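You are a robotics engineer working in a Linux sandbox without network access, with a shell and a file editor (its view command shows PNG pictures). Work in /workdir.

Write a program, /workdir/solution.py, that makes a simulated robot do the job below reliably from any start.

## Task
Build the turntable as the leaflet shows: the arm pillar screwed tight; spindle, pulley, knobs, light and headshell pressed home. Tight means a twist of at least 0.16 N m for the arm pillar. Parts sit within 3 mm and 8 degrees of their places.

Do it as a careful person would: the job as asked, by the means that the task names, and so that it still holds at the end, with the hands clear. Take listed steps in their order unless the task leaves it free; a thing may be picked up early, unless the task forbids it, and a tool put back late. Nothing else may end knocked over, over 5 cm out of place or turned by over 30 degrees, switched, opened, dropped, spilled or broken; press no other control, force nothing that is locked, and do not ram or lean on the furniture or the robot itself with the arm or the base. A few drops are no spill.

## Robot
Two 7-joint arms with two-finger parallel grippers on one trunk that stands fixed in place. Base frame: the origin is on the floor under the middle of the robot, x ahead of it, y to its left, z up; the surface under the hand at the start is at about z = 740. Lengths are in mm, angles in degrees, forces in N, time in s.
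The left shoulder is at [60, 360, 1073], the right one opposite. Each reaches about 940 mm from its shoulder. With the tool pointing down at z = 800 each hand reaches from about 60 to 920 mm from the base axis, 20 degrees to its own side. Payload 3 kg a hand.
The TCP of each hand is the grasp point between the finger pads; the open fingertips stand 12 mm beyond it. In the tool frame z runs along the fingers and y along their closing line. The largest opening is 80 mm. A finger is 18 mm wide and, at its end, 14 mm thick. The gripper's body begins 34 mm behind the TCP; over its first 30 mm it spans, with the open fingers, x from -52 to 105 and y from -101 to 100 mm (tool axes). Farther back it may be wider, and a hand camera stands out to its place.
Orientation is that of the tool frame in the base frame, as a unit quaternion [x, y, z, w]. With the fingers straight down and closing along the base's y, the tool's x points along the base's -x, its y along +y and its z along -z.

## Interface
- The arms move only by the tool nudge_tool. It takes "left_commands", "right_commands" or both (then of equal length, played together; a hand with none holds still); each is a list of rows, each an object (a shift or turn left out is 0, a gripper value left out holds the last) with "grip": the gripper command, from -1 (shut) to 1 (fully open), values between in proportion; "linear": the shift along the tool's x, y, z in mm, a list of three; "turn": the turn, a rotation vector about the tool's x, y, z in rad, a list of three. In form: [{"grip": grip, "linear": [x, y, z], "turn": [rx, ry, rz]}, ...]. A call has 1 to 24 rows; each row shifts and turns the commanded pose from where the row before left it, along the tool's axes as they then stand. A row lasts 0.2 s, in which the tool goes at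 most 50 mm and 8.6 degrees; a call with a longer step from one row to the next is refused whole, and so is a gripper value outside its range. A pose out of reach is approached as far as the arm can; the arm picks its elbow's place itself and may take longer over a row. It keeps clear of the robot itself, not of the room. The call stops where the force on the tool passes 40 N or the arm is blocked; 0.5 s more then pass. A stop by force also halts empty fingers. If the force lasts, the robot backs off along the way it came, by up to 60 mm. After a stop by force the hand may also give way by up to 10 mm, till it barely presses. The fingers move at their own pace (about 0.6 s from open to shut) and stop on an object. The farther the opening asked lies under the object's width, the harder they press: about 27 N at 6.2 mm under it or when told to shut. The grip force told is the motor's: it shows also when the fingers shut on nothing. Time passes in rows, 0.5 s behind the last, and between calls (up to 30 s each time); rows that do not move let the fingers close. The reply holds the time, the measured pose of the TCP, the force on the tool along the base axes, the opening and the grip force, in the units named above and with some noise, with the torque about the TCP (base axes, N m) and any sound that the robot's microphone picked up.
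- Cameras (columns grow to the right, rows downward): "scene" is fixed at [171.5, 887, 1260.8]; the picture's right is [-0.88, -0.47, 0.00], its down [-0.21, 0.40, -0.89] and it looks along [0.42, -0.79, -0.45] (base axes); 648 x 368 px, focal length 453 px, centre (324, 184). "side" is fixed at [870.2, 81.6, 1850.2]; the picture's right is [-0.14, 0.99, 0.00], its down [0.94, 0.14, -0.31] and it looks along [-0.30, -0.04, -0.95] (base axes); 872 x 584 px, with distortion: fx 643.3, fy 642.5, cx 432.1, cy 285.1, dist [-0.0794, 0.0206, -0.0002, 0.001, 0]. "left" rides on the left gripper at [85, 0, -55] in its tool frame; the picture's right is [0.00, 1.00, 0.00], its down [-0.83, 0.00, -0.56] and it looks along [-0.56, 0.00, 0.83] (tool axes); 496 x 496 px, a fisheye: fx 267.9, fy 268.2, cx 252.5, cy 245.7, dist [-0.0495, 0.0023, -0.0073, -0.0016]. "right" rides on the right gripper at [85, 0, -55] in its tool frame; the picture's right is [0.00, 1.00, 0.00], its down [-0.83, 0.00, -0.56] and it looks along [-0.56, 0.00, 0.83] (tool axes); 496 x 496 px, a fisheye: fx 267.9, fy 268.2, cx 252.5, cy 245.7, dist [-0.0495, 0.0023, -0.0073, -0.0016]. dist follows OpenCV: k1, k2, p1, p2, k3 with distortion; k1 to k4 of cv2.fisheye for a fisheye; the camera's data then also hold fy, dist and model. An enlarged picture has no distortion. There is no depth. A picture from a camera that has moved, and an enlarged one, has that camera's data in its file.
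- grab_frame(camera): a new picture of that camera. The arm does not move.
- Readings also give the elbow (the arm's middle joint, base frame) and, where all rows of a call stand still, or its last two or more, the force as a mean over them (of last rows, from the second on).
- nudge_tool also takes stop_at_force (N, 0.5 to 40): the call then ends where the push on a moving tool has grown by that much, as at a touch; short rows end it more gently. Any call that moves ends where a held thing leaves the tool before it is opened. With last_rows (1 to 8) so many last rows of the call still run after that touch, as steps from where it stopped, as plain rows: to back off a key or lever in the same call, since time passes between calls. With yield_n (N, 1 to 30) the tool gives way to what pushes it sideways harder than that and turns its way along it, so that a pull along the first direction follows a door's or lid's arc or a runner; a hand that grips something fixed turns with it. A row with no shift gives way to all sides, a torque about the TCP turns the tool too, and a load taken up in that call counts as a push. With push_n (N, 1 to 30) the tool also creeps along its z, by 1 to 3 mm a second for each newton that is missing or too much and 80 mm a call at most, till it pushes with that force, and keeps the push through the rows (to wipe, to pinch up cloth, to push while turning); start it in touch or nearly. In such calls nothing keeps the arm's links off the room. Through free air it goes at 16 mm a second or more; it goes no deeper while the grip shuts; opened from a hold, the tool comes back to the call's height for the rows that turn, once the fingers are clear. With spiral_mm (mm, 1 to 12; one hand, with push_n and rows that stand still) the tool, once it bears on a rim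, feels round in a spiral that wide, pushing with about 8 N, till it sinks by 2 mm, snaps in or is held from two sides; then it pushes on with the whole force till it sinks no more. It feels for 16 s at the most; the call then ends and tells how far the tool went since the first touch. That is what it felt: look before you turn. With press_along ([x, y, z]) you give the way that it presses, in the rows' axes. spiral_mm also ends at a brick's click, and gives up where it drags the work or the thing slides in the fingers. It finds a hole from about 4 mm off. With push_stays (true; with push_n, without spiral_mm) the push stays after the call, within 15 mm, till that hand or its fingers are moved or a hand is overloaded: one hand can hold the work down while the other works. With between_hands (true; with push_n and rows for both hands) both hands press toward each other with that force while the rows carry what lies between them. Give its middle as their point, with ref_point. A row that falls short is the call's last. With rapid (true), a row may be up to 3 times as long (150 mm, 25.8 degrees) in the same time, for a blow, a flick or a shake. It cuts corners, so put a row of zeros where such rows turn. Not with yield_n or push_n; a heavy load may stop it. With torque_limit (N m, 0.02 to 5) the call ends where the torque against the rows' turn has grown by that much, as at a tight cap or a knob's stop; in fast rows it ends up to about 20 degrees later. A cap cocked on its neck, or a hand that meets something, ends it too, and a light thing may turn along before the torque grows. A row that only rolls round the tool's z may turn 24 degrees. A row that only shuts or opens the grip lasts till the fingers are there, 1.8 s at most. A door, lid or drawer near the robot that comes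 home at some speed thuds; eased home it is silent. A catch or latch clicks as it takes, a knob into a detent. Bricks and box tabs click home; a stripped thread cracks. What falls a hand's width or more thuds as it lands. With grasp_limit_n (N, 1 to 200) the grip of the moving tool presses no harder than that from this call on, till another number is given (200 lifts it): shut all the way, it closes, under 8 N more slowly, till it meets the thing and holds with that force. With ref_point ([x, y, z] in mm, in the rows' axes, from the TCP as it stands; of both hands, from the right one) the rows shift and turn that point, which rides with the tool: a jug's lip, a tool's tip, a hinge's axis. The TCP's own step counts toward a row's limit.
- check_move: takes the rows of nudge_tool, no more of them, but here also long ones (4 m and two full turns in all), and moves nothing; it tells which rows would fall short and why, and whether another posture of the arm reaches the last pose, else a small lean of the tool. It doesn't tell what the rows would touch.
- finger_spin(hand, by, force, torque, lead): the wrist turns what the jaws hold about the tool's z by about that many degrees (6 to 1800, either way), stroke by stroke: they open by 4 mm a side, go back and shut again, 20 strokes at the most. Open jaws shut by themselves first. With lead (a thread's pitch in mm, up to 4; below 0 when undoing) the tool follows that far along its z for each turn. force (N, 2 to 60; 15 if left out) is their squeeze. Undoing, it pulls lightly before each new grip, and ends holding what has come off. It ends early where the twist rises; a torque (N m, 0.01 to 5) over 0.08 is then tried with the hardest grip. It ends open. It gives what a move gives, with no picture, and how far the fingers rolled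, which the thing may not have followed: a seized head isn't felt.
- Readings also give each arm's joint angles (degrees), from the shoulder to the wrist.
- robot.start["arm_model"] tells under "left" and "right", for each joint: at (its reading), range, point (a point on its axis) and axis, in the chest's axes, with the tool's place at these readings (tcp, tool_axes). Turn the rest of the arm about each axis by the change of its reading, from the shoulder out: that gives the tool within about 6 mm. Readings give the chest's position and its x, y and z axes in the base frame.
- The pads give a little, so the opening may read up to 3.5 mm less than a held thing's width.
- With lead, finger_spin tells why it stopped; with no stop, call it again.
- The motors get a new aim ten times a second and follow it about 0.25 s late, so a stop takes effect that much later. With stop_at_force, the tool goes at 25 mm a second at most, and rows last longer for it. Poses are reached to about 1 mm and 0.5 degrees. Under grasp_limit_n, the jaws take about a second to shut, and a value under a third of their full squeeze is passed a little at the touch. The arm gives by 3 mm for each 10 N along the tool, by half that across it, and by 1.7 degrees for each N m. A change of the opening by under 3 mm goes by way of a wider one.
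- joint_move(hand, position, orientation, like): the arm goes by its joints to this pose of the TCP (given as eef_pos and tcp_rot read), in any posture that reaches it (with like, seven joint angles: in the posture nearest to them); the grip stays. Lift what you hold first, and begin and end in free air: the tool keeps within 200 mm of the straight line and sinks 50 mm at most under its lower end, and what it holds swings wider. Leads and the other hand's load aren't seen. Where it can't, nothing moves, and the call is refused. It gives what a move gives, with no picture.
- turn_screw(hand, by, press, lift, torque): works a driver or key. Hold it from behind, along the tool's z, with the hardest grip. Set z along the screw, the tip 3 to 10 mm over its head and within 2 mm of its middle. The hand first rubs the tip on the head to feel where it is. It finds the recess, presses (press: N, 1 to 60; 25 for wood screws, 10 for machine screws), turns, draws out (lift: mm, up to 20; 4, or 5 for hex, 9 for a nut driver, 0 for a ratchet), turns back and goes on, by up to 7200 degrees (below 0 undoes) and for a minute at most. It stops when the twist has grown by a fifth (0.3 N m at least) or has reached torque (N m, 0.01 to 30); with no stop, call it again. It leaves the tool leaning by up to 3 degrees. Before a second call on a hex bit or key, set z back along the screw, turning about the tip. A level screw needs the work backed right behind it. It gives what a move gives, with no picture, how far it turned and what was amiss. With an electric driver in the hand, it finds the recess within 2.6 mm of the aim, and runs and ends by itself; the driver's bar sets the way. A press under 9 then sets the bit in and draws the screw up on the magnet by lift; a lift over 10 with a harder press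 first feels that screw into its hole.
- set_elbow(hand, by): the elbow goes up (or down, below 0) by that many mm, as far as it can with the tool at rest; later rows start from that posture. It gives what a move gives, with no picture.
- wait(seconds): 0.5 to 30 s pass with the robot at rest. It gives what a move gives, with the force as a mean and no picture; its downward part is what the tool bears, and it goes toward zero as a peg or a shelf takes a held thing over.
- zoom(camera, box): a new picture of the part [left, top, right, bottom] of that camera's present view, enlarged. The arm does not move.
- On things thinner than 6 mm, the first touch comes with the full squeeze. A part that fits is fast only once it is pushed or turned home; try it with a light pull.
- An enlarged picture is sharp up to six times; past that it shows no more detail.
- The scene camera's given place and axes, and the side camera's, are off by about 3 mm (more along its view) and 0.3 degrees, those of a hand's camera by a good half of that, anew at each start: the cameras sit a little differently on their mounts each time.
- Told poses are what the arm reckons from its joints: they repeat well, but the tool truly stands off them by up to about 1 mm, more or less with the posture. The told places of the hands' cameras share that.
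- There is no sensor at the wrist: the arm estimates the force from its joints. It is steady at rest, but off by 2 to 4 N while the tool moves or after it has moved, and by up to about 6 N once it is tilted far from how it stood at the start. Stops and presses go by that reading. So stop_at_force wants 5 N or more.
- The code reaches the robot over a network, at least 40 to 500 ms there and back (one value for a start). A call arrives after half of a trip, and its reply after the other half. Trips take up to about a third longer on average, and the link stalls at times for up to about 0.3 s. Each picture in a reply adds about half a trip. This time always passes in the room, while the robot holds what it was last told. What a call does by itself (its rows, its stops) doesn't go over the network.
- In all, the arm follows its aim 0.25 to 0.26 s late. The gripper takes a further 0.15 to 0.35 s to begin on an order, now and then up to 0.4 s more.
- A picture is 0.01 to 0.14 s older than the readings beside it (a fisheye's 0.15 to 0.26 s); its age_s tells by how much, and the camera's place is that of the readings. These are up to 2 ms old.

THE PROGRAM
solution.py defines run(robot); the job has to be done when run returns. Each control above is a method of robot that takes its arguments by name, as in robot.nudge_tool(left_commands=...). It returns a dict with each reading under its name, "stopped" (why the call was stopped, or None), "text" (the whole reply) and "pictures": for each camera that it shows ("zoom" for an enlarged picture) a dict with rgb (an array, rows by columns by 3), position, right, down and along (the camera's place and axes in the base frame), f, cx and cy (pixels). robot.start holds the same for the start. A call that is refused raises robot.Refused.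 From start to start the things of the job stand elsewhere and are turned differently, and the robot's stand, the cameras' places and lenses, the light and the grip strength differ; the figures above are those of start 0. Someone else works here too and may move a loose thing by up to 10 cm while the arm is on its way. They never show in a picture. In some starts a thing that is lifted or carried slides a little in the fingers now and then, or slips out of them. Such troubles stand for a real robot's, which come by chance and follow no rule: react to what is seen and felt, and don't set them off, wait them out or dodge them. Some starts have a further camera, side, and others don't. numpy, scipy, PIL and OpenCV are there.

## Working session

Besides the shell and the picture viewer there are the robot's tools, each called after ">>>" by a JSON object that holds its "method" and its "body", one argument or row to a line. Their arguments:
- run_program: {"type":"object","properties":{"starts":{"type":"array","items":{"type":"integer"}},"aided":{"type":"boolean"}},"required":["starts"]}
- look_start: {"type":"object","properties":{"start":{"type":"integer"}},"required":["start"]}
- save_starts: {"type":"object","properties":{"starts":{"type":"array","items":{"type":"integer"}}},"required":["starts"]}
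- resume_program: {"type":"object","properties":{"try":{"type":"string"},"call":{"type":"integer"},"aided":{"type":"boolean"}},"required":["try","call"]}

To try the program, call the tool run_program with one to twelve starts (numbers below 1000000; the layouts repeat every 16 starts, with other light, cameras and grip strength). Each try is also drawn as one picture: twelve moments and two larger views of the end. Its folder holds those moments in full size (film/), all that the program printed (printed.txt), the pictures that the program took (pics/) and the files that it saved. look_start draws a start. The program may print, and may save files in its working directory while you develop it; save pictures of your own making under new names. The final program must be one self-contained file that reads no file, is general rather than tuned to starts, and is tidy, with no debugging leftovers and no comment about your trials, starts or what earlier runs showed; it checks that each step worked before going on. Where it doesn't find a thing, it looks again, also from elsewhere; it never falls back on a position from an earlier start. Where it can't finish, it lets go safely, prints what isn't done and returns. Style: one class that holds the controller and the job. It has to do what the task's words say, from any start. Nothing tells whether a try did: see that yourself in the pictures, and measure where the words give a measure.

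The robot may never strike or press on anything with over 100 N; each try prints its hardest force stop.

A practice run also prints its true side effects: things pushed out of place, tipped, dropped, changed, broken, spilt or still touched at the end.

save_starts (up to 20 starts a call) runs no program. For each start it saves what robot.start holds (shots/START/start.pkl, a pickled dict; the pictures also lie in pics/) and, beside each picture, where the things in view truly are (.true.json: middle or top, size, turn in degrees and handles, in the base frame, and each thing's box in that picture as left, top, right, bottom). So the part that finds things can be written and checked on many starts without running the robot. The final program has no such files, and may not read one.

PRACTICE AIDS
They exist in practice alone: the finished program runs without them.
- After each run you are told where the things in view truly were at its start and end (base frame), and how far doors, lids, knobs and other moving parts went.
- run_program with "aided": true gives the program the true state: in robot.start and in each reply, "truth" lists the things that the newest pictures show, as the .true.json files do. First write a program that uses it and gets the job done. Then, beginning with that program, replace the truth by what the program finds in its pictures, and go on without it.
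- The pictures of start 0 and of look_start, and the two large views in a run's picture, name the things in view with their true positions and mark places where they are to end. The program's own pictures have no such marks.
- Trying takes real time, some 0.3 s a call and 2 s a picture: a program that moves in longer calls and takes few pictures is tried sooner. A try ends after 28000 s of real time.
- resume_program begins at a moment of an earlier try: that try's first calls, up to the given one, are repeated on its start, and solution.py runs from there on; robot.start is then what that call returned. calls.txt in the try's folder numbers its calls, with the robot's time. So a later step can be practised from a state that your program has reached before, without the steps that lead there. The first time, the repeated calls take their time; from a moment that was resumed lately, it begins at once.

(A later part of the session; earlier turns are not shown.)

```bash
cd /workdir && cat dev/p4_ctl.py dev/p5_find.py
```

```text
# ---------------------------------------------------------------- the robot and the job

class Setback(Exception):
    """A step did not go as planned."""


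class Missing(Setback):
    """A thing is not where it was believed to be."""


class TurntableBuilder:
    """Drives both arms and builds the turntable."""

    def __init__(self, robot):
        self.robot = robot
        self.state = dict(robot.start)
        self.lens = {hand: robot.start["pictures"][hand] for hand in SIDES}
        self.posture = {hand: robot.start[hand + "_joint angles"] for hand in SIDES}
        chest = pose(robot.start["chest position"], np.transpose(robot.start["chest axes"]))
        self.shoulder = {hand: apply(chest, robot.start["arm_model"][hand]["point"][1]) for hand in SIDES}
        self.camera_error = {hand: np.zeros(3) for hand in SIDES}
        self.place = {}
        self.leaflets = []
        self.table_points = []
        self.surveys = 0
        self.doubtful = set()
        self.last_known = {}
        self.awkward = []
        self.fitted = []
        self.held = None
        self.latched = False

    # ------------------------------------------------------------ readings and motion

    def call(self, control, **arguments):
        """Use a control of the robot, and keep its readings and what was heard."""
        try:
            reply = getattr(self.robot, control)(**arguments)
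        except self.robot.Refused as refusal:
            raise Setback(f"{control} was refused: {refusal}") from None
        self.state.update(reply)
        for sound in re.findall("snap|pop", str(reply.get("heard"))):
            self.latched = sound == "snap"
        return reply

    def tool(self, hand):
        return pose(self.state[hand + "_eef_pos"], Rotation.from_quat(self.state[hand + "_tcp_rot"]).as_matrix())

    def opening(self, hand):
        return self.state[hand + "_grip_width"]

    def force(self, hand):
        return np.array(self.state[hand + "_ft_force"], float)

    def wrist_turn(self, hand, tool):
        """The last joint's angle for a pose, counted from the middle of its range."""
        x, y, _ = (self.shoulder[hand] - tool[:3, 3]) @ tool[:3, :3]
        return wrap(SIDES[hand] * math.degrees(math.atan2(y, x)) + 45)

    def stretch(self, hand, tool):
        """The distance from the shoulder to the wrist for a pose."""
        x, y, z = (self.shoulder[hand] - tool[:3, 3]) @ tool[:3, :3]
        return math.hypot(math.hypot(x, y) - 88, z + 207)

    def askew(self, hand):
        """Whether an arm's elbow has swung out."""
        return abs(self.state[hand + "_joint angles"][2]) > 30

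    def coordinates(self, hand, tool):
        """Position and angles of a pose, with the yaw unwrapped to the span that the wrist can sweep."""
        x, y, _ = tool[:3, 3] - self.shoulder[hand]
        about = math.degrees(math.atan2(y, x)) + SIDES[hand] * (self.wrist_turn(hand, tool) - 45)
        yaw, tilt, roll = hand_angles(tool)
        return np.r_[tool[:3, 3], about + wrap(yaw - about), tilt, roll]

    def path(self, hand, route, pace, eased=False):
        """Poses at most `pace` mm apart from the present one through those of a route."""
        poses = [self.tool(hand)]
        for goal in route:
            start, end = self.coordinates(hand, poses[-1]), self.coordinates(hand, goal)
            need = max(norm((end - start)[:3]) / pace, norm((end - start)[3:]) / np.clip(pace / 3, 2, 8), 1e-3)
            weights = np.ones(math.ceil(need))
            if eased and need > 1:
                weights = np.r_[0.3, 0.7, weights[1:], 0.7, 0.3]
            for x, y, z, *angles in start + np.outer(np.cumsum(weights) / weights.sum(), end - start):
                poses.append(hand_pose((x, y, z), *angles))
        return poses

    def nudge(self, hand, rows, **options):
        """Play some rows; returns why they were stopped, or None. A part that leaves the hand is a setback."""
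        stopped = None
        for first in range(0, len(rows), 24):
            stopped = self.call("nudge_tool", **{hand + "_commands": rows[first:first + 24]}, **options)["stopped"]
            if self.holds(hand) and not self.fills(hand, self.held.width):
                self.last_known[self.held.name] = self.in_hand()[:3, 3]
                lost, self.held = self.held, None
                self.grip(hand, lost.opening)
                raise Missing(f"the {lost.name} has slipped from the {hand} hand")
            if stopped:
                break
        return stopped

    def move(self, hand, *route, pace=45.0, **options):
        """Move through free air."""
        poses = self.path(hand, route, pace, eased=True)
        stopped = self.nudge(hand, [row(inv(a) @ b) for a, b in zip(poses, poses[1:])], **options)
        if stopped or max(gap(self.tool(hand), route[-1])) > 5:
            self.awkward.append(route[-1])
            raise Setback(f"the {hand} hand did not get where it should: {stopped or 'it fell short'}")

    def settle(self, hand, goal):
        """Take up what the arm fell short of a pose."""
        for _ in range(3):
            if max(gap(self.tool(hand), goal)) > 0.3:
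                self.move(hand, goal, pace=12)

    def slide(self, hand, offset, pace=5.0, **options):
        """Shift the hand by an offset in the base frame and let it come to rest; returns why it stopped, or None."""
        count = max(1, math.ceil(norm(offset) / pace))
        step = row(pose(offset @ self.tool(hand)[:3, :3] / count))
        return self.nudge(hand, [step] * count + [{}, {}], **options)

    def grip(self, hand, opening):
        self.nudge(hand, [{"grip": float(np.clip(opening / 40 - 1, -1, 1))}])

    def holds(self, hand):
        return self.held is not None and self.held.hand == hand

    def fills(self, hand, width):
        """Whether the opening of a hand is that of a grasp on something of a width."""
        return -4 < self.opening(hand) - width < 2.5

    def load(self, hand):
        """A cloud of points over what a hand holds, in the tool frame."""
        return apply(self.held.pose, CLOUDS[self.held.name]) if self.holds(hand) else np.zeros((0, 3))

    def in_hand(self):
        """The pose of the held part in the base frame."""
        return self.tool(self.held.hand) @ self.held.pose

    # ------------------------------------------------------------ what is known of the table

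    def solids(self, *left_out):
        """The solids of all known things but some, in the base frame."""
        return [s for name, where in self.place.items() if name not in left_out for s in moved(SHAPES[name], where)]

    def leaflet_cloud(self):
        return np.vstack([np.zeros((0, 3))] + [apply(where, LEAFLET_STAND) for where in self.leaflets])

    def cloud(self, *left_out):
        """A cloud of points over all known things but some and the leaflets, in the base frame."""
        clouds = [apply(where, CLOUDS[name]) for name, where in self.place.items() if name not in left_out]
        return np.vstack([np.zeros((0, 3))] + clouds)

    def assembly(self):
        """The plinth with all that is fitted, in the plinth's frame."""
        return PLINTH + [s for name in self.fitted for s in moved(PARTS[name].shape, PARTS[name].seat)]

    def set_plinth(self, where):
        self.place["plinth"] = where
        for name in self.fitted:
            self.place[name] = where @ PARTS[name].seat

    # ------------------------------------------------------------ seeing

    def look(self, hand, point, radius):
        """An enlarged picture from a hand's camera of a ball round a point."""
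        lens = self.lens[hand]
        local = CAMERA_AXES @ (apply(inv(self.tool(hand)), point) - CAMERA_AT)
        angle = math.atan2(norm(local[:2]), local[2])
        bent = angle * np.polyval([*lens["dist"][::-1], 1], angle ** 2)
        middle = np.array([lens["cx"], lens["cy"]]) + lens["f"] * bent * unit(local[:2])
        half = max(30.0, lens["f"] * math.atan2(radius, norm(local)))
        size = np.array(lens["rgb"].shape[1::-1])
        middle = np.clip(middle, 20, size - 20)
        corners = np.r_[np.maximum(middle - half, 0), np.minimum(middle + half, size)]
        picture = self.call("zoom", camera=hand, box=[int(c) for c in corners])["pictures"]["zoom"]
        axes = np.array([picture["right"], picture["down"], picture["along"]])
        rotation = Rotation.from_matrix(axes.T @ CAMERA_AXES).as_matrix()
        tool = pose(picture["position"] - rotation @ CAMERA_AT, rotation)
        return Data(rgb=picture["rgb"], eye=apply(tool, CAMERA_AT + self.camera_error[hand]), axes=axes,
                    focal=picture["f"], centre=np.array([picture["cx"], picture["cy"]]), tensor=None, tool=tool,
                    screens=moved(fingers(self.opening(hand)) + [PALM], tool))

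    def look_at(self, hand, name, where, margin):
        middle, radius = bounds(name, where)
        return self.look(hand, middle, radius + margin)

    def look_past(self, hand, point, radius):
        """A picture in which the held part counts as something in the way."""
        view = self.look(hand, point, radius)
        if self.holds(hand):
            view.screens += moved(SHAPES[self.held.name], self.in_hand())
        return view

    def fit(self, label, views, shape, start, spread, **options):
        return refine(views, shape, start, spread, **options)

    def calibrate(self, hand):
        """Find how the hand's camera truly sits, from where it sees its own pads."""
        self.grip(hand, 40)
        self.nudge(hand, [{}])
        view = self.look(hand, self.tool(hand)[:3, 3], 38)
        view.screens = []
        pads = pad_edges(self.opening(hand))
        seen = search([view], pads, [view.tool], 4.5, 0.5, np.arange(-5, 5.1, 0.5))
        seen, share = self.fit("pads", [view], pads, seen, (3, 3, 3, 0.01, 0.01, 0.01), prior=view.tool)
        if share > 0.6:
            self.camera_error[hand] = -apply(inv(view.tool), seen[:3, 3])
        self.grip(hand, 80)

    # ------------------------------------------------------------ finding things

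    def scan(self, hand, point):
        """Two pictures of the table round a point, from above the leaflets."""
        for tilt in (-25, -15, 0, 10, 20):
            tool = hand_pose((0, 0, OVERHEAD + self.load(hand)[:, 2].max(initial=0)), 0, tilt)
            eye, along = apply(tool, CAMERA_AT), tool[:3, :3] @ CAMERA_ALONG
            tool[:2, 3] = point - (eye + along * (TABLE - eye[2]) / along[2])[:2]
            if self.stretch(hand, tool) < 690:
                break
        with contextlib.suppress(Setback):
            self.travel(hand, tool)
        return [self.look_past(hand, apply(self.tool(hand), CAMERA_AT + 350 * CAMERA_ALONG + (0, aside, 0)), 165)
                for aside in (-115, 115)]

    def survey(self):
        """Look over the whole table, each time from other standpoints, and find all that is not in a hand."""
        shift = np.array([(0, 0), (55, -45), (-50, 50)][self.surveys % 3])
        self.surveys += 1
        views = []
        for hand, points in SURVEY.items():
            self.make_ready(hand)
            for point in points:
                views += self.scan(hand, point + shift)
        self.identify(views)
        return views

    def identify(self, views):
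        """Find the large things in the pictures of a survey, and then the parts between them."""
        coarse = map_area(views, (200, -640), (1130, 1100), 2.5)
        self.place, self.leaflets = {}, []
        for score, where in self.sightings(coarse, "leaflet", TABLE, np.eye(4), range(-140, -40, 2), 30):
            beside = [apply(inv(other), where[:3, 3]) for other in self.leaflets]
            if score > 0.6 and not any(abs(x) < 400 and -60 < y < 200 for x, y, _ in beside):
                self.leaflets.append(where)
        for name, shape, top in (("plinth", self.assembly(), PLINTH_HEIGHT), ("holder", HOLDER, HOLDER_HEIGHT)):
            guesses = candidates(coarse, SHAPES[name][:1], upright(0, 0, TABLE + top), range(0, 180, 2),
                                 self.ground(coarse) == TABLE, 3)
            score, where = max((self.judge(views, name, shape, spun(guess, angle))
                                for guess in guesses for angle in (0, 180)), key=itemgetter(0), default=(0, None))
            if score > 0.3:
                self.place[name] = where
        if "plinth" not in self.place:
            raise Missing("the plinth is not to be seen")
        self.set_plinth(self.place["plinth"])
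        fine, found = map_area(views, *TABLE_AREA), []
        for name, part in PARTS.items():
            if name not in self.fitted and not (self.held and self.held.name == name):
                if name in IN_HOLDER and "holder" in self.place:
                    found.append((*self.judge(views, name, part.shape, self.place["holder"] @ IN_HOLDER[name]), name))
                yaws = range(0, 360 // len(part.turns), 12) if part.turns else (0,)
                found += [(*sighting, name) for sighting in self.sightings(fine, name, TABLE, np.eye(4), yaws, 12)]
        self.doubtful = set(PARTS)
        for score, where, name in sorted(found, key=itemgetter(0), reverse=True):
            if score > 0.25 and name not in self.place and not self.taken(name, where):
                self.place[name] = where
                self.last_known.setdefault(name, where[:3, 3])
                if score > 0.42:
                    self.doubtful.remove(name)
        self.table_points += [where[:2, 3] for where in self.place.values()]

    def ground(self, area):
        """The height of the open level face in each cell of a map; 0 where something stands."""
        things = [(apply(where, LEAFLET_STAND), 0) for where in self.leaflets]
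        things += [(apply(where, CLOUDS[name]), where[2, 3] + LEVEL_FACES[name] if name in LEVEL_FACES else 0)
                   for name, where in self.place.items()]
        heights = np.full(area.size, TABLE)
        for cloud, height in sorted(things, key=lambda thing: thing[0][:, 2].max()):
            cells = np.round((cloud[:, 1::-1] - area.corner[::-1]) / area.step).astype(np.int32)
            cv2.fillConvexPoly(heights, cv2.convexHull(cells), float(height))
        return heights

    def sightings(self, area, name, height, resting, yaws, count):
        """Scored poses at which a thing may rest on the faces at a height, the likeliest first."""
        guesses = candidates(area, SHAPES[name], shifted(resting, UP * height), yaws, self.ground(area) == height, count)
        return sorted((self.judge(area.views, name, SHAPES[name], guess) for guess in guesses),
                      key=itemgetter(0), reverse=True)

    def seek(self, name, views, low, high, count):
        """Scored poses at which a part may be between two corners, however and on whatever it has come to rest."""
        part, plinth, radius = PARTS[name], self.place["plinth"], bounds(name, np.eye(4))[1]
        guesses = [plinth @ shifted(part.seat, -out * part.way) for out in np.arange(0, min(part.entry, 16), 2)]
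        if name in IN_HOLDER and "holder" in self.place:
            guesses.append(self.place["holder"] @ IN_HOLDER[name])
        found = [self.judge(views, name, part.shape, guess) for guess in guesses
                 if ((low < guess[:2, 3]) & (guess[:2, 3] < high)).all()]
        coarse = map_area(views, low, high, 5)
        heights = self.ground(coarse)
        for height in np.unique(heights[heights > 0]):
            spots = coarse.corner + coarse.step * np.argwhere(heights == height)
            area = map_area(views, spots.min(0) - radius - 5, spots.max(0) + radius + 5)
            for resting in resting_poses(name):
                yaws = np.arange(0, 360, min(300 / radius, 12)) if part.turns or lying(resting) else (0,)
                found += [(score * (1 if lean_of(resting) < 20 else 0.92), where)
                          for score, where in self.sightings(area, name, height, resting, yaws, count)]
        return sorted((s for s in found if not self.taken(name, s[1])), key=itemgetter(0), reverse=True)

    def inspect(self, name, point):
        """Look closely at a spot from two sides; returns how well a part is seen there, and its pose."""
        radius, views = bounds(name, np.eye(4))[1], []
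        hand, standpoints = self.standpoints(point, 125 + 1.5 * radius)
        self.make_ready(hand)
        self.grip(hand, 80)
        for tool in standpoints:
            self.travel(hand, tool)
            views.append(self.look(hand, point, radius + 22))
        return max(self.seek(name, views, point[:2] - 15, point[:2] + 15, 3), key=itemgetter(0), default=(0, None))

    def locate(self, name, views):
        """Make sure where and how a part lies, by a close look at the likeliest spots in the pictures of a survey."""
        self.place.pop(name, None)
        near = self.last_known.get(name, self.place["plinth"][:3, 3])
        spots = [(score / math.hypot(1, norm(where[:3, 3] - near) / 250), bounds(name, where)[0])
                 for score, where in self.seek(name, views, *TABLE_AREA, 10) if score > 0.12]
        best, seen = (0.0, None), []
        for _, spot in sorted(spots, key=itemgetter(0), reverse=True):
            if best[0] < 0.5 and len(seen) < 5 and all(norm(spot - other) > 15 for other in seen):
                seen.append(spot)
                with contextlib.suppress(Setback):
                    best = max(best, self.inspect(name, spot), key=itemgetter(0))
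        self.believe(name, *best)

    def believe(self, name, score, where):
        if score < 0.3:
            raise Missing(f"the {name} is not to be seen")
        self.place[name], self.last_known[name] = where, where[:3, 3]
        self.doubtful.discard(name)

    def judge(self, views, name, shape, guess):
        """Fit a thing near a guess; returns how well its outline and colour agree with the pictures, and its pose."""
        middle, radius = bounds(name, guess)
        if radius < 70:
            views, spacing, window = best_views(views, middle, radius, 3), 1.5, 1.5
        else:
            marks = apply(guess, CLOUDS[name][::20])
            views, spacing, window = [v for v in views if in_picture(v, project(v, marks)).mean() > 0.15], 5, 3
        if not views:
            return 0.0, guess
        screens = [solid for where in self.leaflets for solid in moved(LEAFLET_BOARD, where)]
        screens += self.solids(name) if name in PARTS else []
        turning = 0.01 if name in PARTS and not PARTS[name].turns and not lying(guess) else 5
        where, share = refine(views, shape, guess, (4, 4, 0.3, 0.1, 0.1, turning), window=window, spacing=spacing,
                              screens=screens)
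        off = (colour_of(views, where, CLOUDS[name], screens) - COLOURS[name]) / COLOUR_SPREAD
        return share * math.exp(-0.5 * off @ off), where

    def taken(self, name, where):
        """Whether a part at a pose would lie within another one."""
        cloud = apply(where, CLOUDS[name])
        return any(inside(solid, cloud, 1.0).any() for solid in self.solids("plinth", "holder")) or any(
            norm(bounds(other, at)[0] - bounds(name, where)[0]) < 14 for other, at in self.place.items())

    # ------------------------------------------------------------ measuring

    def measure_part(self, name, views, reach):
        """Fit a loose part near where it is believed to be; it may lean on something."""
        part, where, screens = PARTS[name], self.place[name], self.solids(name)
        turning = part.turns or lying(where)
        guesses = [spun(where, angle) for angle in ((0, -3, 3, -6, 6) if turning else (0,))]
        start = search(views, part.shape, guesses, reach, max(0.5, reach / 12), screens=screens)
        (where, share), (leaning, leaning_share) = (
            self.fit(name, views, part.shape, start, (3, 3, rise, lean, lean, 3 if turning else 0.01),
                     screens=screens, spacing=part.spacing) for rise, lean in ((0.15, 0.2), (2, 4)))
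        if max(share, leaning_share) < 0.25:
            raise Missing(f"the {name} is not where it was")
        self.place[name] = leaning if leaning_share > share + 0.12 else where

    def measure_held(self, spread, slid=0):
        """Fit the held part in the hand; it may have slid down by some millimetres and swung on the pads."""
        name, part = self.held.name, PARTS[self.held.name]
        view = self.look_at(self.held.hand, name, self.in_hand(), 6 + slid / 2)
        where = view.tool @ self.held.pose
        swung = [view.tool @ pose((0, 0, 0), turn("y", a)) @ self.held.pose for a in sorted(range(-slid, slid + 1, 2), key=abs)]
        start = search([view], part.shape, swung, 0 if slid else 2, 0.5, np.arange(-slid, 0.1 + slid / 4, 0.5))
        seen, share = self.fit("held " + name, [view], part.shape, start, spread, prior=where,
                               axes=view.tool[:3, :3], spacing=part.spacing)
        self.held.pose = inv(view.tool) @ seen

    def measure_plinth(self, hand, point):
        """Fit the plinth with all that is on it, most closely round one point."""
        where, shape = self.place["plinth"], self.assembly()
        where = upright(*where[:2, 3], TABLE + PLINTH_HEIGHT, yaw_of(where))
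        wide = self.look_past(hand, apply(self.tool(hand), CAMERA_AT + 140 * CAMERA_ALONG), 105)
        near = self.look_past(hand, point, 28)
        screens = self.solids("plinth", *self.fitted)
        start = search([wide], shape, [spun(where, a) for a in (0, -1, 1)], 5, 0.6, spacing=4, screens=screens)
        start, share = self.fit("plinth wide", [wide], shape, start, (3, 3, 0.05, 0.03, 0.03, 0.5), screens=screens,
                                prior=where, spacing=2.0, window=1.5)
        if share < 0.4:
            raise Missing("the plinth is not where it was")
        seen, _ = self.fit("plinth near", [near], shape, start, (0.6, 0.6, 0.05, 0.01, 0.01, 0.01), screens=screens,
                           spacing=0.6, window=0.8)
        self.set_plinth(seen)

    def measure_seated(self, hand, name, seat):
        """How far a part stands out from its seat, or None where it is not seen there."""
        part, screens = PARTS[name], self.solids(name)
        view, way = self.look_at(hand, name, seat, 10), seat[:3, :3] @ part.way
        if part.way[1]:
            way = self.place["plinth"][:3, :3] @ part.way
        guesses = [shifted(seat, -out * way) for out in np.arange(-3, min(part.entry, 16) + 1, 1.0)]
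        start = search([view], part.shape, guesses, 1, 1, screens=screens)
        spread = np.r_[np.where(part.way, 3, 0.5), 0.5, 0.5, 1 if part.turns else 0.01]
        seen, share = self.fit("seated " + name, [view], part.shape, start, spread, axes=self.place["plinth"][:3, :3],
                               screens=screens, spacing=part.spacing)
        return (seat[:3, 3] - seen[:3, 3]) @ way if share > 0.25 else None
```

```bash
cd /workdir && cat dev/p7_job.py dev/p8_run.py; cat dev/dbg.py
```

```text
    # ------------------------------------------------------------ handling parts

    def pick(self, name, plan):
        """Measure a part from close by, grasp it and check the hold."""
        part, hand, grasp = PARTS[name], plan.hand, plan.grasp
        self.make_ready(hand)
        self.place[name] = plan.source
        self.grip(hand, grasp.opening)
        tips = apply(plan.source @ grasp.take, FINGERTIPS)
        top, views = apply(plan.source, part.cloud)[:, 2].max() - tips[:, 2].min(), []
        for rise, reach in ((top + 45, 7), (top + 8, 2)):
            above = shifted(self.place[name] @ grasp.take, UP * rise)
            if views:
                self.move(hand, above)
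            else:
                self.travel(hand, above)
            views.append(self.look_at(hand, name, self.place[name], reach + 3))
            self.measure_part(name, views, reach)
        goal = self.place[name] @ grasp.take
        self.settle(hand, shifted(goal, UP * rise))
        try:
            self.move(hand, goal, pace=6, stop_at_force=7)
        except Setback:
            raise Missing(f"the hand met something on its way down to the {name}") from None
        self.settle(hand, goal)
        self.measure_part(name, [self.look_at(hand, name, self.place[name], 6)], 2)
        self.grip(hand, 0)
        if not self.fills(hand, grasp.width):
            self.grip(hand, grasp.opening)
            raise Missing(f"the {name} is not in the hand")
        off = inv(self.tool(hand)) @ goal
        off[1, 3] = 0
        self.held = Data(name=name, hand=hand, pose=off @ inv(grasp.hold), width=grasp.width, tries=0,
                         opening=letting_go(name, grasp), source=self.place.pop(name))
        self.measure_held((1.0, 0.3, 0.1, 0.3, 0.5, 1.5 if part.turns else 0.01))

    def tool_for(self, where, offset=(0, 0, 0)):
        """The pose of the hand that brings the held part to a pose, shifted by an offset."""
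        return shifted(where, offset) @ inv(self.held.pose)

    def line_up(self, seat):
        """Bring the held part before its seat, given in the plinth's frame."""
        part, hand = PARTS[self.held.name], self.held.hand

        def before_seat(rise):
            return self.tool_for(self.place["plinth"] @ shifted(seat, -(part.entry + 5) * part.way), UP * rise)

        mouth = apply(self.place["plinth"], part.mouth)
        self.travel(hand, self.viewpoint(hand, before_seat(35), mouth))
        self.measure_plinth(hand, mouth)
        self.measure_held(SLIDING, 10)
        self.travel(hand, before_seat(35))
        self.move(hand, before_seat(0), pace=6, stop_at_force=7)
        self.settle(hand, before_seat(0))

    def advance(self, hand, home, way, limit, beyond, entry=0.0):
        """Feel toward a pose in short steps until the push reaches a limit; returns how far off it is then."""
        self.slide(hand, 0 * way)
        at_rest = self.force(hand)
        for _ in range(60):
            left, push = (home[:3, 3] - self.tool(hand)[:3, 3]) @ way, (at_rest - self.force(hand)) @ way
            if push > (min(limit, 5) if self.latched else limit) or left < 0.5 - beyond:
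                break
            free = push < 3 and 7 < left < entry - 3
            if self.slide(hand, way * min(4.0 if free else 1.5, left + beyond)):
                break
        if push > 2:
            self.slide(hand, -way * (push - 1) / STIFFNESS)
        return left

    def insert(self, seat):
        """Slide the held part home, feeling round for the opening where it bears on the rim."""
        name, hand, part = self.held.name, self.held.hand, PARTS[self.held.name]
        home, way = self.tool_for(self.place["plinth"] @ seat), self.place["plinth"][:3, :3] @ part.way
        limit = 15 if part.fit == "press" and not part.way[1] else 7
        beyond = 0 if name == "counterweight" else 5
        self.latched = False
        left = self.advance(hand, home, way, limit, beyond, part.entry)
        if left > (7.5 if part.fit == "screw" else 3) and not self.latched:
            self.nudge(hand, [{}, {}], push_n=8, spiral_mm=3.5, press_along=(way @ self.tool(hand)[:3, :3]).tolist())
            left = self.advance(hand, home, way, limit, beyond, part.entry)
        if not self.latched and (left > part.entry - 4 or name == "headshell"):
            self.slide(hand, -way * (part.entry + 5 - left))
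            raise Setback(f"the {name} does not go in")

    def screw_tight(self, hand):
        """Turn the pillar down its stud; returns whether the twist came to well over what is asked."""
        before, wrist, twist = self.tool(hand), self.state[hand + "_joint angles"][6], 0.0
        for _ in range(4):
            stopped = self.call("finger_spin", hand=hand, by=1800, force=20, torque=TWIST, lead=1.25)["stopped"] or ""
            told = re.search(r"([\d.]+) N m", stopped)
            twist = TWIST if "torque asked for" in stopped else float(told.group(1)) if told else 0.0
            if twist >= 0.2:
                break
        wound = SIDES[hand] * (self.state[hand + "_joint angles"][6] - wrist)
        wound += wrap(hand_angles(self.tool(hand))[0] - hand_angles(before)[0] - wound)
        self.nudge(hand, [{"turn": [0, 0, math.radians(wound) / 24]}] * 24)
        return twist >= 0.2

    def release(self, where):
        """Let the held part go where it is and lift the hand clear; returns False for a pillar that is not tight."""
        held, self.held = self.held, None
        self.place[held.name], self.last_known[held.name] = where, where[:3, 3]
        tight = True
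        if PARTS[held.name].fit == "screw" and self.near_seat(held.name, where):
            tight = self.screw_tight(held.hand)
        self.grip(held.hand, held.opening)
        self.move(held.hand, shifted(self.tool(held.hand), UP * 45), pace=10)
        return tight

    def put_down(self, where):
        """Set the held part down, away from its seat."""
        hand = self.held.hand
        self.travel(hand, self.tool_for(where, UP * 30))
        self.measure_held(SLIDING, 10)
        self.move(hand, self.tool_for(where, UP * 16), pace=6, stop_at_force=7)
        self.advance(hand, self.tool_for(where), -UP, 4, 6)
        self.release(where)

    def press_on(self, name, hand):
        """Press a part home from above with the shut fingertips."""
        top = self.place[name] @ pose((0, 0, PARTS[name].cloud[:, 2].max()))
        home = hand_pose(top[:3, 3] + UP * 9, hand_angles(self.tool(hand))[0])
        self.travel(hand, shifted(home, UP * (PARTS[name].entry + 8)))
        self.grip(hand, 0)
        self.advance(hand, home, -UP, 25, 6, PARTS[name].entry + 8)
        self.move(hand, shifted(self.tool(hand), UP * 45), pace=10)
        self.grip(hand, PARTS[name].opening)

    def fit_held(self):
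        """Fit the held part to the plinth and check that it sits."""
        name, hand, seat, part = self.held.name, self.held.hand, self.held.seat, PARTS[self.held.name]
        if not self.near_seat(name, self.in_hand()):
            self.line_up(seat)
        self.insert(seat)
        if not self.release(self.place["plinth"] @ seat):
            raise Missing(f"the {name} does not get tight")
        out = self.measure_seated(hand, name, self.place[name])
        if out is not None and not part.way[1] and not self.latched and (out > 2.5 or part.fit == "press"):
            self.press_on(name, hand)
            out = self.measure_seated(hand, name, self.place[name])
        if self.latched and (out is None or out < 4):
            out = 0
        if out is None or out > 2.5:
            raise Missing(f"the {name} does not sit in its seat")
        self.fitted.append(name)

    # ------------------------------------------------------------ the job

    def install(self, name):
        """Do the next thing that brings a part nearer to its seat."""
        if self.held:
            self.held.tries += 1
            if self.held.tries > 3:
                self.put_down(self.held.source)
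            else:
                self.fit_held()
            return
        if name in self.doubtful:
            raise Missing(f"the {name} is not seen for certain")
        plan, final = self.next_leg(name)
        if plan.cost == math.inf:
            raise Missing(f"there is no way to take the {name} to its seat")
        self.pick(name, plan)
        self.held.seat = inv(self.place["plinth"]) @ plan.target
        if not final:
            self.held.tries = math.inf
            self.put_down(plan.target)
            self.place.pop(name)
            self.believe(name, *self.inspect(name, bounds(name, plan.target)[0]))

    def build(self):
        """Fit the parts in the leaflet's order; after a setback look again and try anew."""
        for hand in SIDES:
            self.calibrate(hand)
        lost = True
        for name in PARTS:
            setbacks = 0
            for _ in range(20):
                try:
                    if lost:
                        views = self.survey()
                        if not self.held and (setbacks or name in self.doubtful):
                            self.locate(name, views)
                        lost = False
                    self.install(name)
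                except Setback as setback:
                    print(f"Setback: {setback}.")
                    setbacks, lost = setbacks + 1, lost or isinstance(setback, Missing)
                if name in self.fitted or setbacks > 8:
                    break
            if name not in self.fitted:
                return

    def finish(self):
        """Put down what is still held, take the hands clear and tell what is not done."""
        try:
            if self.held:
                self.put_down(self.held.source)
            for hand in SIDES:
                self.park(hand)
        except Setback as setback:
            print(f"Setback: {setback}.")
        undone = [name for name in PARTS if name not in self.fitted]
        print("Not fitted: " + ", ".join(undone) + "." if undone else "The turntable is built.")

    def run(self):
        try:
            self.build()
        finally:
            self.finish()


def run(robot):
    TurntableBuilder(robot).run()


import pickle as _pickle, time as _time
TRUE = {"turntable plinth": "plinth", "turntable parts holder": "holder"}
def true_pose(t):
    n = TRUE.get(t["name"], t["name"])
    if n not in SHAPES: return None, None
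    x, y, _ = t["centre"]; z = t["foot_top_z"][0]
    yaw = t["yaw"] if n not in PARTS or PARTS[n].turns else 0
    if n == "plinth": z += 44
    if n == "holder": z += 20
    w = upright(x, y, z, yaw)
    if n == "tonearm": w = w @ pose((0, 30.5, 0))
    if n == "leaflet": w = w @ pose((0, -98, 0))
    return n, w
def r1(a, k=1): return np.round(np.asarray(a, float), k).tolist()

class Debug(TurntableBuilder):
    def __init__(s, robot):
        super().__init__(robot); s.n = 0; s.truth = {}; s.raw = {}; s.k = 0; s.take(robot.start); s.logf = open("log.txt", "w"); s.t0 = _time.time(); s.states = {}
    def log(s, *a): print(f"#{s.n}", *a, file=s.logf, flush=True)
    def take(s, r):
        for t in r.get("truth") or []:
            n, w = true_pose(t)
            if n: s.truth[n] = w; s.raw[n] = t
    def call(s, control, **a):
        r = super().call(control, **a); s.n += 1; s.take(r)
        if r.get("stopped") or r.get("heard") or control == "finger_spin": s.log(f"  {control} stopped={str(r.get('stopped'))[:170]} heard={r.get('heard')}", r.get("fingers rolled", ""), [s.opening(h) for h in SIDES])
        if "spiral_mm" in a: s.log("  SPIRAL", [v for k, v in r.items() if "first touch" in k])
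        return r
    def fit(s, label, views, shape, start, spread, **o):
        w, share = super().fit(label, views, shape, start, spread, **o)
        ref = o.get("prior", start); A = o.get("axes", np.eye(3))
        rot = Rotation.from_matrix(w[:3, :3] @ ref[:3, :3].T).as_rotvec(degrees=True) @ A
        s.k += 1; n = label.replace("held ", "").replace("seated ", "").replace(" wide", "").replace(" near", "")
        s.log(f"  f{s.k} {label}: {share:.2f} at {r1(w[:3,3])} d {r1((w[:3,3]-ref[:3,3])@A)} rot {r1(rot)}", f"err {r1(w[:3,3]-s.truth[n][:3,3])} tilt {s.raw[n]['tilt']}" if n in s.truth else "")
        v = views[-1]; im = (255 * (v.rgb / 255.) ** .7).astype(np.uint8)
        p, _ = outline(v, shape, w, o.get("spacing", 1.0) * 1.5, o.get("screens", ()))
        for u in project(v, apply(w, p)): cv2.circle(im, (int(u[0] * 8), int(u[1] * 8)), 8, (0, 255, 0), -1, cv2.LINE_AA, 3)
        cv2.putText(im, f"{s.k} {label} {share:.2f}", (4, 20), 0, .7, (255, 255, 0), 2)
        cv2.imwrite(f"f{s.k:03d}.jpg", im[..., ::-1], [cv2.IMWRITE_JPEG_QUALITY, 85])
        return w, share
    def identify(s, views):
        _pickle.dump(([{k: v for k, v in vars(v).items() if k not in ('screens', 'tensor')} for v in views], s.truth, s.fitted), open(f"survey{s.surveys}.pkl", "wb"))
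        t = _time.time(); super().identify(views)
        s.log(f"SURVEY {_time.time()-t:.0f}s", [r1(w[:2, 3], 0) for w in s.leaflets], "doubtful", sorted(s.doubtful - set(s.fitted)), "missing", [n for n in SHAPES if n not in s.place and n != "leaflet"], "off", [(n, r1(w[:3, 3] - s.truth[n][:3, 3])) for n, w in s.place.items() if n in s.truth and gap(w, s.truth[n])[0] > 4])
    def inspect(s, name, point):
        sc, w = super().inspect(name, point)
        s.log(f"  INSPECT {name} {r1(point,0)} -> {sc:.2f}", w is not None and (r1(bounds(name, w)[0]), round(lean_of(w))), {k: s.raw[name][k] for k in ("centre", "tilt", "yaw")} if name in s.raw else "")
        return sc, w
    def seek(s, name, views, low, high, count):
        t = _time.time(); r = super().seek(name, views, low, high, count)
        _pickle.dump(([{k: v for k, v in vars(v).items() if k != 'tensor'} for v in views] if count < 5 else s.surveys, name, low, high, s.raw.get(name), {k: getattr(s, k) for k in KEEP}), open(f"seek{s.n}.pkl", "wb"))
        s.log(f"  SEEK {name} {_time.time()-t:.0f}s", [(round(sc, 2), r1(bounds(name, w)[0], 0), round(lean_of(w))) for sc, w in r[:4]], {k: s.raw[name][k] for k in ("centre", "tilt")} if name in s.raw else "")
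        return r
    def install(s, name):
        s.states[s.n] = _pickle.dumps({k: getattr(s, k) for k in KEEP}); _pickle.dump(s.states, open("states.pkl", "wb"))
        s.log(f"INSTALL {name} held={bool(s.held)} sim {s.state['time']:.0f} real {_time.time()-s.t0:.0f}")
        try: super().install(name)
        except Setback as e:
            s.log("SETBACK", e)
            raise
    def next_leg(s, name):
        t = _time.time(); p, final = super().next_leg(name)
        if p.cost == math.inf: return p, final
        s.log(f"  {_time.time()-t:.0f}s lean {lean_of(p.source):.0f} -> {lean_of(p.target):.0f} width {p.grasp.width:.0f} open {p.grasp.opening:.0f}")
        s.log(f"  plan {p.hand} cost {p.cost:.1f} final {final}", r1(hand_angles(p.source @ p.grasp.take), 0), r1(hand_angles(p.target @ p.grasp.hold), 0), r1(p.grasp.take[:3, 3]), r1(p.source[:3, 3], 0), r1(p.target[:3, 3], 0)); return p, final
    def move(s, hand, *route, **o):
        try: super().move(hand, *route, **o)
        finally:
            t = s.tool(hand); d, a = gap(t, route[-1])
            print(hand, r1(t[:3, 3], 0), r1(hand_angles(t), 0), round(s.wrist_turn(hand, t)), round(s.stretch(hand, t)), r1(s.state[hand + "_joint angles"], 0), f"{d:.1f} {a:.1f}", file=open("moves.txt", "a"))
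    def advance(s, hand, home, way, limit, beyond, entry=0.0):
        line, slide = [], s.slide
        def traced(*a, **k):
            r = slide(*a, **k); f = s.force(hand); line.append(((home[:3, 3] - s.tool(hand)[:3, 3]) @ way, f @ way)); return r
        s.slide = traced
        try: return super().advance(hand, home, way, limit, beyond, entry)
        finally:
            del s.slide; s.log("  advance", " ".join(f"{a:.1f}:{line[0][1]-b:.0f}" for a, b in line), "grip", s.opening(hand), s.state[hand + "_gripper_force"])
KEEP = ("doubtful", "last_known", "camera_error", "place", "leaflets", "table_points", "surveys", "awkward", "fitted", "held", "latched", "posture", "shoulder")

def revive(robot):
    robot.start.setdefault('pictures', {})
    for h in SIDES: robot.start['pictures'][h] = robot.grab_frame(camera=h)['pictures'][h]
    robot.start.setdefault('arm_model', {h: {'point': [0, [60, 360 * SIDES[h], 0]]} for h in SIDES})
    robot.start.update({k: v for k, v in robot.wait(seconds=0.5).items() if k != 'pictures'})

class Done(Exception): pass
STOP_AT_SLIP = True
def run(robot):
    try: Debug(robot).run()
    except Done: pass
```

```bash
cd /workdir && cat dev/p2_vis.py dev/p2b_find.py; cat dev/off.py dev/o6.py dev/o3.py; nproc; ls runs
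```

```text
# ---------------------------------------------------------------- fitting shapes to pictures

def project(view, points):
    """Pixels of base-frame points in an enlarged picture; points behind the camera land far outside."""
    local = (points - view.eye) @ view.axes.T
    depth = np.maximum(local[..., 2:], 1e-3)
    return view.focal * local[..., :2] / depth + view.centre


def in_picture(view, pixels, border=3):
    return ((pixels >= border) & (pixels < np.array(view.rgb.shape[1::-1]) - border)).all(-1)


def sample(image, pixels):
    """Interpolated values of an image at a two-dimensional array of pixels."""
    grid = np.clip(pixels, -9, 9999).astype(np.float32)
    return cv2.remap(image, grid[..., 0], grid[..., 1], cv2.INTER_LINEAR)


def shades(rgb):
    """Log brightness, redness and blueness, which a colour cast or a shadow only shifts."""
    log = np.log(rgb.astype(np.float32) + 10)
    return np.dstack([log.mean(2), log[..., 0] - log[..., 1], log[..., 2] - log[..., 1]])


def edge_tensor(view):
    """The colour structure tensor of a picture, in units of the picture's own grain."""
    if view.tensor is None:
        image = cv2.GaussianBlur(shades(view.rgb) * np.float32([1, 1.2, 1.2]), (0, 0), 1.2)
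        gx, gy = cv2.Sobel(image, -1, 1, 0, scale=0.125), cv2.Sobel(image, -1, 0, 1, scale=0.125)
        tensor = np.dstack([(gx * gx).sum(2), (gx * gy).sum(2), (gy * gy).sum(2)])
        grain = np.sqrt(np.percentile(tensor[..., 0] + tensor[..., 2], 40))
        view.tensor = tensor / np.float32(np.clip(2.5 * grain, 0.006, 0.02)) ** 2
    return view.tensor


def edge_field(view, blur):
    """Edge directions as doubled angles with lengths up to 1, spread over some pixels."""
    xx, xy, yy = np.moveaxis(edge_tensor(view), 2, 0)
    field = np.dstack([xx - yy, 2 * xy]) / (xx + yy + 2)[..., None]
    return cv2.GaussianBlur(field, (0, 0), blur) * np.float32(math.hypot(1, blur / 1.6))


def outline(view, shape, where, spacing, screens=()):
    """The visible edge points of a placed shape and their tangents, in the shape's own frame."""
    back = inv(where)
    eye = apply(back, view.eye)
    points, tangents = (np.vstack(part) for part in zip(*(solid_edges(s, eye, spacing) for s in shape)))
    keep = in_picture(view, project(view, apply(where, points)))
    points, tangents = points[keep], tangents[keep]
    keep = ~hidden(points, eye, shape + moved(view.screens + list(screens), back))
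    return points[keep], tangents[keep]


def edge_normals(view, points, tangents):
    """The pixels of edge points and the edge's unit normal at each."""
    pixels = project(view, points)
    along = unit(project(view, points + 0.1 * tangents) - pixels)
    return pixels, np.stack([-along[..., 1], along[..., 0]], -1)


def search(views, shape, guesses, reach, step, rises=(0,), spacing=1.5, screens=()):
    """The pose, on a grid of shifts from some guesses, whose outline meets most edges."""
    span = np.arange(-reach, reach + step / 2, step)
    offsets = np.array(list(itertools.product(span, span, rises)))
    best_score, best = -1.0, guesses[0]
    fields = [edge_field(v, max(1.0, 0.5 * step * v.focal / norm(v.eye - best[:3, 3]))) for v in views]
    for where in guesses:
        score, count = np.zeros(len(offsets)), 0
        for view, field in zip(views, fields):
            points, tangents = outline(view, shape, where, spacing, screens)
            if len(points):
                points = apply(where, points)
                nx, ny = edge_normals(view, points, tangents @ where[:3, :3].T)[1].T
                found = sample(field, project(view, points + offsets[:, None]))
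                score += found[..., 0] @ (nx * nx - ny * ny) + found[..., 1] @ (2 * nx * ny)
                count += len(points)
        if count and score.max() / count > best_score:
            best_score, best = score.max() / count, shifted(where, offsets[score.argmax()])
    return best


def nearest_edges(view, pixels, normals, window):
    """For each outline point: the offset to the likeliest edge along its normal, and its strength."""
    steps = np.arange(-2.5 * window - 1, 2.5 * window + 1.1, 0.5)
    xx, xy, yy = np.moveaxis(sample(edge_tensor(view), pixels[:, None] + steps[:, None] * normals[:, None]), 2, 0)
    nx, ny = normals[:, :1], normals[:, 1:]
    across = np.maximum(xx * nx * nx + 2 * xy * nx * ny + yy * ny * ny, 0)
    response = np.sqrt(across)
    excess = np.maximum(response - 1.5 * np.sqrt(np.maximum(xx + yy - across, 0)), 0)
    strength = (excess ** 2 / (excess ** 2 + 1))[:, 1:-1]
    before, here, after = response[:, :-2], response[:, 1:-1], response[:, 2:]
    merit = strength * ((here >= before) & (here > after)) * np.exp(-0.5 * (steps[1:-1] / window) ** 2)
    pick = np.arange(len(pixels)), merit.argmax(1)
    bend = np.minimum(before[pick] - 2 * here[pick] + after[pick], -1e-6)
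    offset = steps[1:-1][pick[1]] + np.clip(0.25 * (before[pick] - after[pick]) / bend, -0.25, 0.25)
    return offset, strength[pick] * (merit[pick] > 0)


def refine(views, shape, start, spread, prior=None, axes=None, window=1.0, spacing=1.0, screens=()):
    """Fit a shape to the edges in some pictures; returns its pose and the share of its outline that was met.

    spread holds the expected distance from the prior pose along and about the given axes (mm, degrees).
    Each picture may also be off a little as a whole, as the arm's reckoning is.
    """
    prior = start if prior is None else prior
    axes = np.eye(3) if axes is None else axes
    stiffness = np.r_[1 / np.array(spread[:3]), 1 / np.radians(spread[3:]), np.full(2 * len(views), 1 / 0.15)] ** 2
    where, slack, share = start.copy(), np.zeros((len(views), 2)), 0.0
    for round_ in range(9):
        if round_ % 4 == 0:
            outlines = [outline(view, shape, where, spacing, screens) for view in views]
        away = np.r_[(where[:3, 3] - prior[:3, 3]) @ axes,
                     Rotation.from_matrix(where[:3, :3] @ prior[:3, :3].T).as_rotvec() @ axes, slack.ravel()]
        matrix, pull, met, count = np.diag(stiffness), -stiffness * away, 0.0, 0
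        for index, (view, (points, tangents)) in enumerate(zip(views, outlines)):
            if len(points) < 8:
                continue
            points = apply(where, points)
            pixels, normals = edge_normals(view, points, tangents @ where[:3, :3].T)
            scale = view.focal / ((points - view.eye) @ view.axes[2])
            width = max(1.2, max(0.2, window * 0.65 ** round_) * np.median(scale))
            offset, strength = nearest_edges(view, pixels + slack[index] * scale[:, None], normals, width)
            weight = strength / (1 + (offset / (0.6 * width)) ** 2) ** 2 * 30 / len(points) / 0.1 ** 2
            tilt = (normals * (pixels - view.centre)).sum(1, keepdims=True) / view.focal
            outward = normals @ view.axes[:2] - tilt * view.axes[2]
            rows = np.zeros((len(points), len(stiffness)))
            rows[:, :3], rows[:, 3:6] = outward @ axes, np.cross(points - where[:3, 3], outward) @ axes
            rows[:, 6 + 2 * index:8 + 2 * index] = normals
            matrix += rows.T @ (rows * weight[:, None])
            pull += rows.T @ (weight * offset / scale)
            met, count = met + (strength * (np.abs(offset) < 1.3 * width)).sum(), count + len(points)
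        step = np.linalg.solve(matrix, pull)
        where = pose(where[:3, 3] + axes @ step[:3],
                     Rotation.from_rotvec(axes @ step[3:6]).as_matrix() @ where[:3, :3])
        slack += step[6:].reshape(-1, 2)
        share = met / max(count, 20)
    return where, share



# ---------------------------------------------------------------- finding things on the table

def overhead(view, area, height):
    """A picture redrawn as a map of a level plane: the map, which of its cells are seen, and where it belongs."""
    cells = np.stack(np.mgrid[0:area.size[0]:8, 0:area.size[1]:8], -1)
    points = np.dstack([area.corner + area.step * cells, np.full(cells.shape[:2], height)])
    seen = in_picture(view, project(view, points), 8) & (unit(view.eye - points)[..., 2] > 0.55)
    seen[seen] = ~hidden(points[seen], view.eye, view.screens)
    if not seen.any():
        return None
    low, high = cells[seen].min(0), np.minimum(cells[seen].max(0) + 1, area.size)
    plane = np.c_[(0, area.step, 0), (area.step, 0, 0), np.r_[area.corner + area.step * low, height] - view.eye]
    camera = np.array([(view.focal, 0, view.centre[0]), (0, view.focal, view.centre[1]), (0, 0, 1)])
    size = tuple(int(n) for n in high - low)[::-1]
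    rgb = cv2.warpPerspective(view.rgb, camera @ view.axes @ plane, size, borderMode=cv2.BORDER_REFLECT,
                              flags=cv2.INTER_LINEAR | cv2.WARP_INVERSE_MAP)
    seen = seen[low[0] // 8:high[0] // 8 + 1, low[1] // 8:high[1] // 8 + 1].astype(np.float32)
    return Data(rgb=rgb, tensor=None, seen=cv2.resize(seen, size) > 0.9, cells=np.s_[low[0]:high[0], low[1]:high[1]])


def edge_map(area, height):
    """The edges that the pictures of an area agree on in a level plane."""
    if height not in area.maps:
        total, count = np.zeros((*area.size, 2), np.float32), np.full((*area.size, 1), 0.3, np.float32)
        for flat in filter(None, (overhead(view, area, height) for view in area.views)):
            total[flat.cells] += edge_field(flat, 1.0) * flat.seen[..., None]
            count[flat.cells] += flat.seen[..., None]
        area.maps[height] = total / count
    return area.maps[height]


def map_area(views, low, high, step=1.25):
    return Data(views=views, corner=np.array(low, float), step=step, maps={},
                size=np.ceil((np.array(high) - low) / step).astype(int))


def candidates(area, shape, resting, yaws, free, count):
    """The poses, shifted and turned from a resting pose, at which the level edges of a shape fit a map best."""
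    eye = apply(inv(resting), resting[:3, 3] + (0.1, 0.1, 1500))
    points, tangents = (np.vstack(part) for part in zip(*(solid_edges(s, eye, area.step) for s in shape)))
    keep = ~hidden(points, eye, shape)
    points, tangents = apply(resting, points[keep]), tangents[keep] @ resting[:3, :3].T
    keep = np.abs(tangents[:, 2]) < 0.5
    points, tangents, levels = points[keep], tangents[keep], 4 * np.round(points[keep, 2] / 4)
    half = int(norm(points[:, :2], axis=1).max() / area.step) + 2
    best, best_yaw = np.full(area.size, -9.0, np.float32), np.zeros(area.size)
    for yaw in yaws:
        cells = np.round(points @ turn("z", yaw).T / area.step).astype(int)[:, :2] + half
        x, y, _ = (tangents @ turn("z", yaw).T).T
        score = np.zeros(area.size, np.float32)
        for level, channel in itertools.product(np.unique(levels), (0, 1)):
            kernel = np.zeros((2 * half + 1, 2 * half + 1), np.float32)
            np.add.at(kernel, tuple(cells[levels == level].T), (x * x - y * y, -2 * x * y)[channel][levels == level])
            score += cv2.filter2D(edge_map(area, level)[..., channel], -1, kernel, borderType=cv2.BORDER_CONSTANT)
        best_yaw[score > best], best = yaw, np.maximum(best, score)
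    best[~free] = -9
    peaks = np.argwhere((best == cv2.dilate(best, np.ones((13, 13)))) & (best > 0))
    peaks = peaks[np.argsort(-best[tuple(peaks.T)])[:count]]
    return [upright(*(area.corner + area.step * peak), 0, best_yaw[tuple(peak)]) @ resting for peak in peaks]


def best_views(views, middle, radius, count):
    """The pictures that show a ball most sharply, one from each standpoint."""
    chosen = []
    for view in sorted(views, key=lambda v: norm(v.eye - middle) ** 2 / v.focal):
        border = min(radius * view.focal / norm(view.eye - middle), 25)
        if in_picture(view, project(view, middle), border) and not hidden(middle[None], view.eye, view.screens)[0] \
                and all(norm(view.eye - other.eye) > 5 for other in chosen):
            chosen.append(view)
    return chosen[:count]


def colour_of(views, where, cloud, screens):
    """The median shades of what the pictures show of a placed shape."""
    points = apply(where, cloud[::1 + len(cloud) // 300] * (0.85, 0.85, 1))
    found = [np.zeros((0, 3))]
    for view in views:
        pixels = project(view, points)
        pixels = pixels[in_picture(view, pixels) & ~hidden(points, view.eye, view.screens + screens)]
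        if len(pixels):
            found.append(shades(sample(view.rgb, pixels[None]))[0])
    return np.median(np.vstack(found), 0) if len(found) > 1 else np.full(3, 99.0)
import pickle,glob,time,sys,os
for f in ('p0_head','p1_geom','p2_vis','p2b_find','p3_models'): exec(open(f'/workdir/dev/{f}.py').read())
exec(''.join(open(f'/workdir/dev/{f}.py').read() for f in('p4_ctl','p5_find','p6_plan','p7_job')))
exec(open('/workdir/dev/dbg.py').read())
def fake(s=0,cls=TurntableBuilder): return cls(Data(start=pickle.load(open(f'/workdir/shots/{s}/start.pkl','rb')),Refused=KeyError))
def load(run,s,name='survey.pkl'):
    vs,truth=pickle.load(open(glob.glob(f'/workdir/runs/{run:03d}_start{s}/**/{name}',recursive=True)[0],'rb'))[:2]
    vs=[Data(**v) for v in vs]
    for v in vs: v.screens=moved(fingers(80)+[PALM],v.tool); v.tensor=None
    return vs,truth
def tile(ims,cols,size,out):
    o=[]
    for i in ims:
        k=size/max(i.shape[:2]); i=cv2.resize(i,None,fx=k,fy=k,interpolation=cv2.INTER_AREA if k<1 else cv2.INTER_CUBIC)
        c=np.zeros((size,size,3),np.uint8); c[:i.shape[0],:i.shape[1]]=i[:size,:size]; o.append(c)
    while len(o)%cols: o.append(np.zeros_like(o[0]))
    cv2.imwrite(out,np.vstack([np.hstack(o[i:i+cols]) for i in range(0,len(o),cols)])[...,::-1])
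__name__='x'; exec(open('/workdir/dev/o3.py').read())
def settle(n,w):
    if lean_of(w)<40: return upright(*w[:2,3],TABLE,yaw_of(w))
    r=max(resting_poses(n),key=lambda r:(r[2,:3]@w[2,:3]) if PARTS[n].turns else -abs(lean_of(r)-lean_of(w)))
    yaw=math.degrees(math.atan2(w[1,2],w[0,2])-math.atan2(r[1,2],r[0,2])) if lying(r) else 0
    return upright(*bounds(n,w)[0][:2],TABLE,yaw)@r
for s in map(int,sys.argv[1:]):
    b=layout(s); rng=np.random.default_rng(s); out=[]
    for n in PARTS:
        src=b.place.pop(n); seat=b.place['plinth']@PARTS[n].seat
        if n not in('platter','tonearm','idler wheel'):
            ar=map_area([],*TABLE_AREA,2.5); g=b.ground(ar); k=int(bounds(n,np.eye(4))[1]/2.5)+2
            while 1:
                f=rng.uniform(); xy=src[:2,3]*f+seat[:2,3]*(1-f)+rng.normal(0,30,2); i,j=((xy-ar.corner)/2.5).astype(int); h=g[i,j]
                if h>0 and (g[i-k:i+k+1,j-k:j+k+1]==h).all(): break
            rs=resting_poses(n)[1:] if n!='counterweight' else [resting_poses(n)[1]]
            w=upright(*xy,h,rng.uniform(0,360))@rs[rng.integers(len(rs))]; b.place[n]=w; o=f'{n}@{h:.0f}:{lean_of(w):.0f}'; t=time.time()
            for leg in range(5):
                p,final=b.next_leg(n)
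                if p.cost==math.inf: o+=' NONE'; break
                o+=f' {p.hand[0]}{p.cost:.0f}({hand_angles(p.source@p.grasp.take)[1]:.0f},{hand_angles(p.target@p.grasp.hold)[1]:.0f})>'+('seat' if final else f'{lean_of(p.target):.0f}')
                if final: break
                b.place[n]=settle(n,p.target)
            else: o+=' LOOP'
            out.append(o+f' {time.time()-t:.0f}s')
        b.fitted.append(n); b.set_plinth(b.place['plinth'])
    print(s,'\n   '.join(out),flush=True)
exec(open('/workdir/dev/off.py').read())
T=pickle.load(open('/workdir/truth16.pkl','rb'))
LEAF={0:(812,53,-88),2:(809,90,-93),4:(912,181,-90)}
def layout(s):
    b=fake(s)
    for t in T[s].values():
        n,w=true_pose(t)
        if n=='leaflet': b.leaflets=[w]
        elif n: b.place[n]=w
    if s in LEAF: x,y,a=LEAF[s]; b.leaflets=[upright(x,y,740,a)]
    b.table_points=[w[:2,3] for w in b.place.values()]
    return b
if __name__=='__main__':
  for s in map(int,sys.argv[1:]):
    b=layout(s); out=[]; t0=time.time()
    for n in PARTS:
        if n not in b.place: out.append(n+' n/a'); continue
        for leg in range(3):
            try: p,final=b.next_leg(n)
            except Setback as e: raise
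            if p.cost==math.inf: out.append(n+" NONE"); break
            tilt=hand_angles(p.grasp.take)[1]
            if p.cost>10 or not final: out.append(f"{n} {p.hand[0]} c{p.cost:.0f} t{tilt:.0f} y{hand_angles(p.source@p.grasp.take)[0]:.0f} w{b.wrist_turn(p.hand,p.source@p.grasp.take):.0f} o{p.grasp.opening-PARTS[n].opening:.0f} s{b.stretch(p.hand,p.source@p.grasp.take):.0f}"+('' if final else f' relay {r1(p.target[:2,3],0)}'))
            b.place[n]=p.target
            if final: break
        b.fitted.append(n); b.set_plinth(b.place['plinth'])
    print(s,f"{time.time()-t0:.0f}s",len(b.leaflets),'; '.join(out),flush=True)
2
002_start0
003_start0
004_start0
005_start0
006_start0
007_start11
008_start6
009_start6
010_start3
011_start3
012_start3
013_start3
014_start0
014_start12
014_start2
014_start4
014_start6
014_start9
015_start3
016_start1
016_start8
017_start0
017_start2
017_start4
017_start6
```

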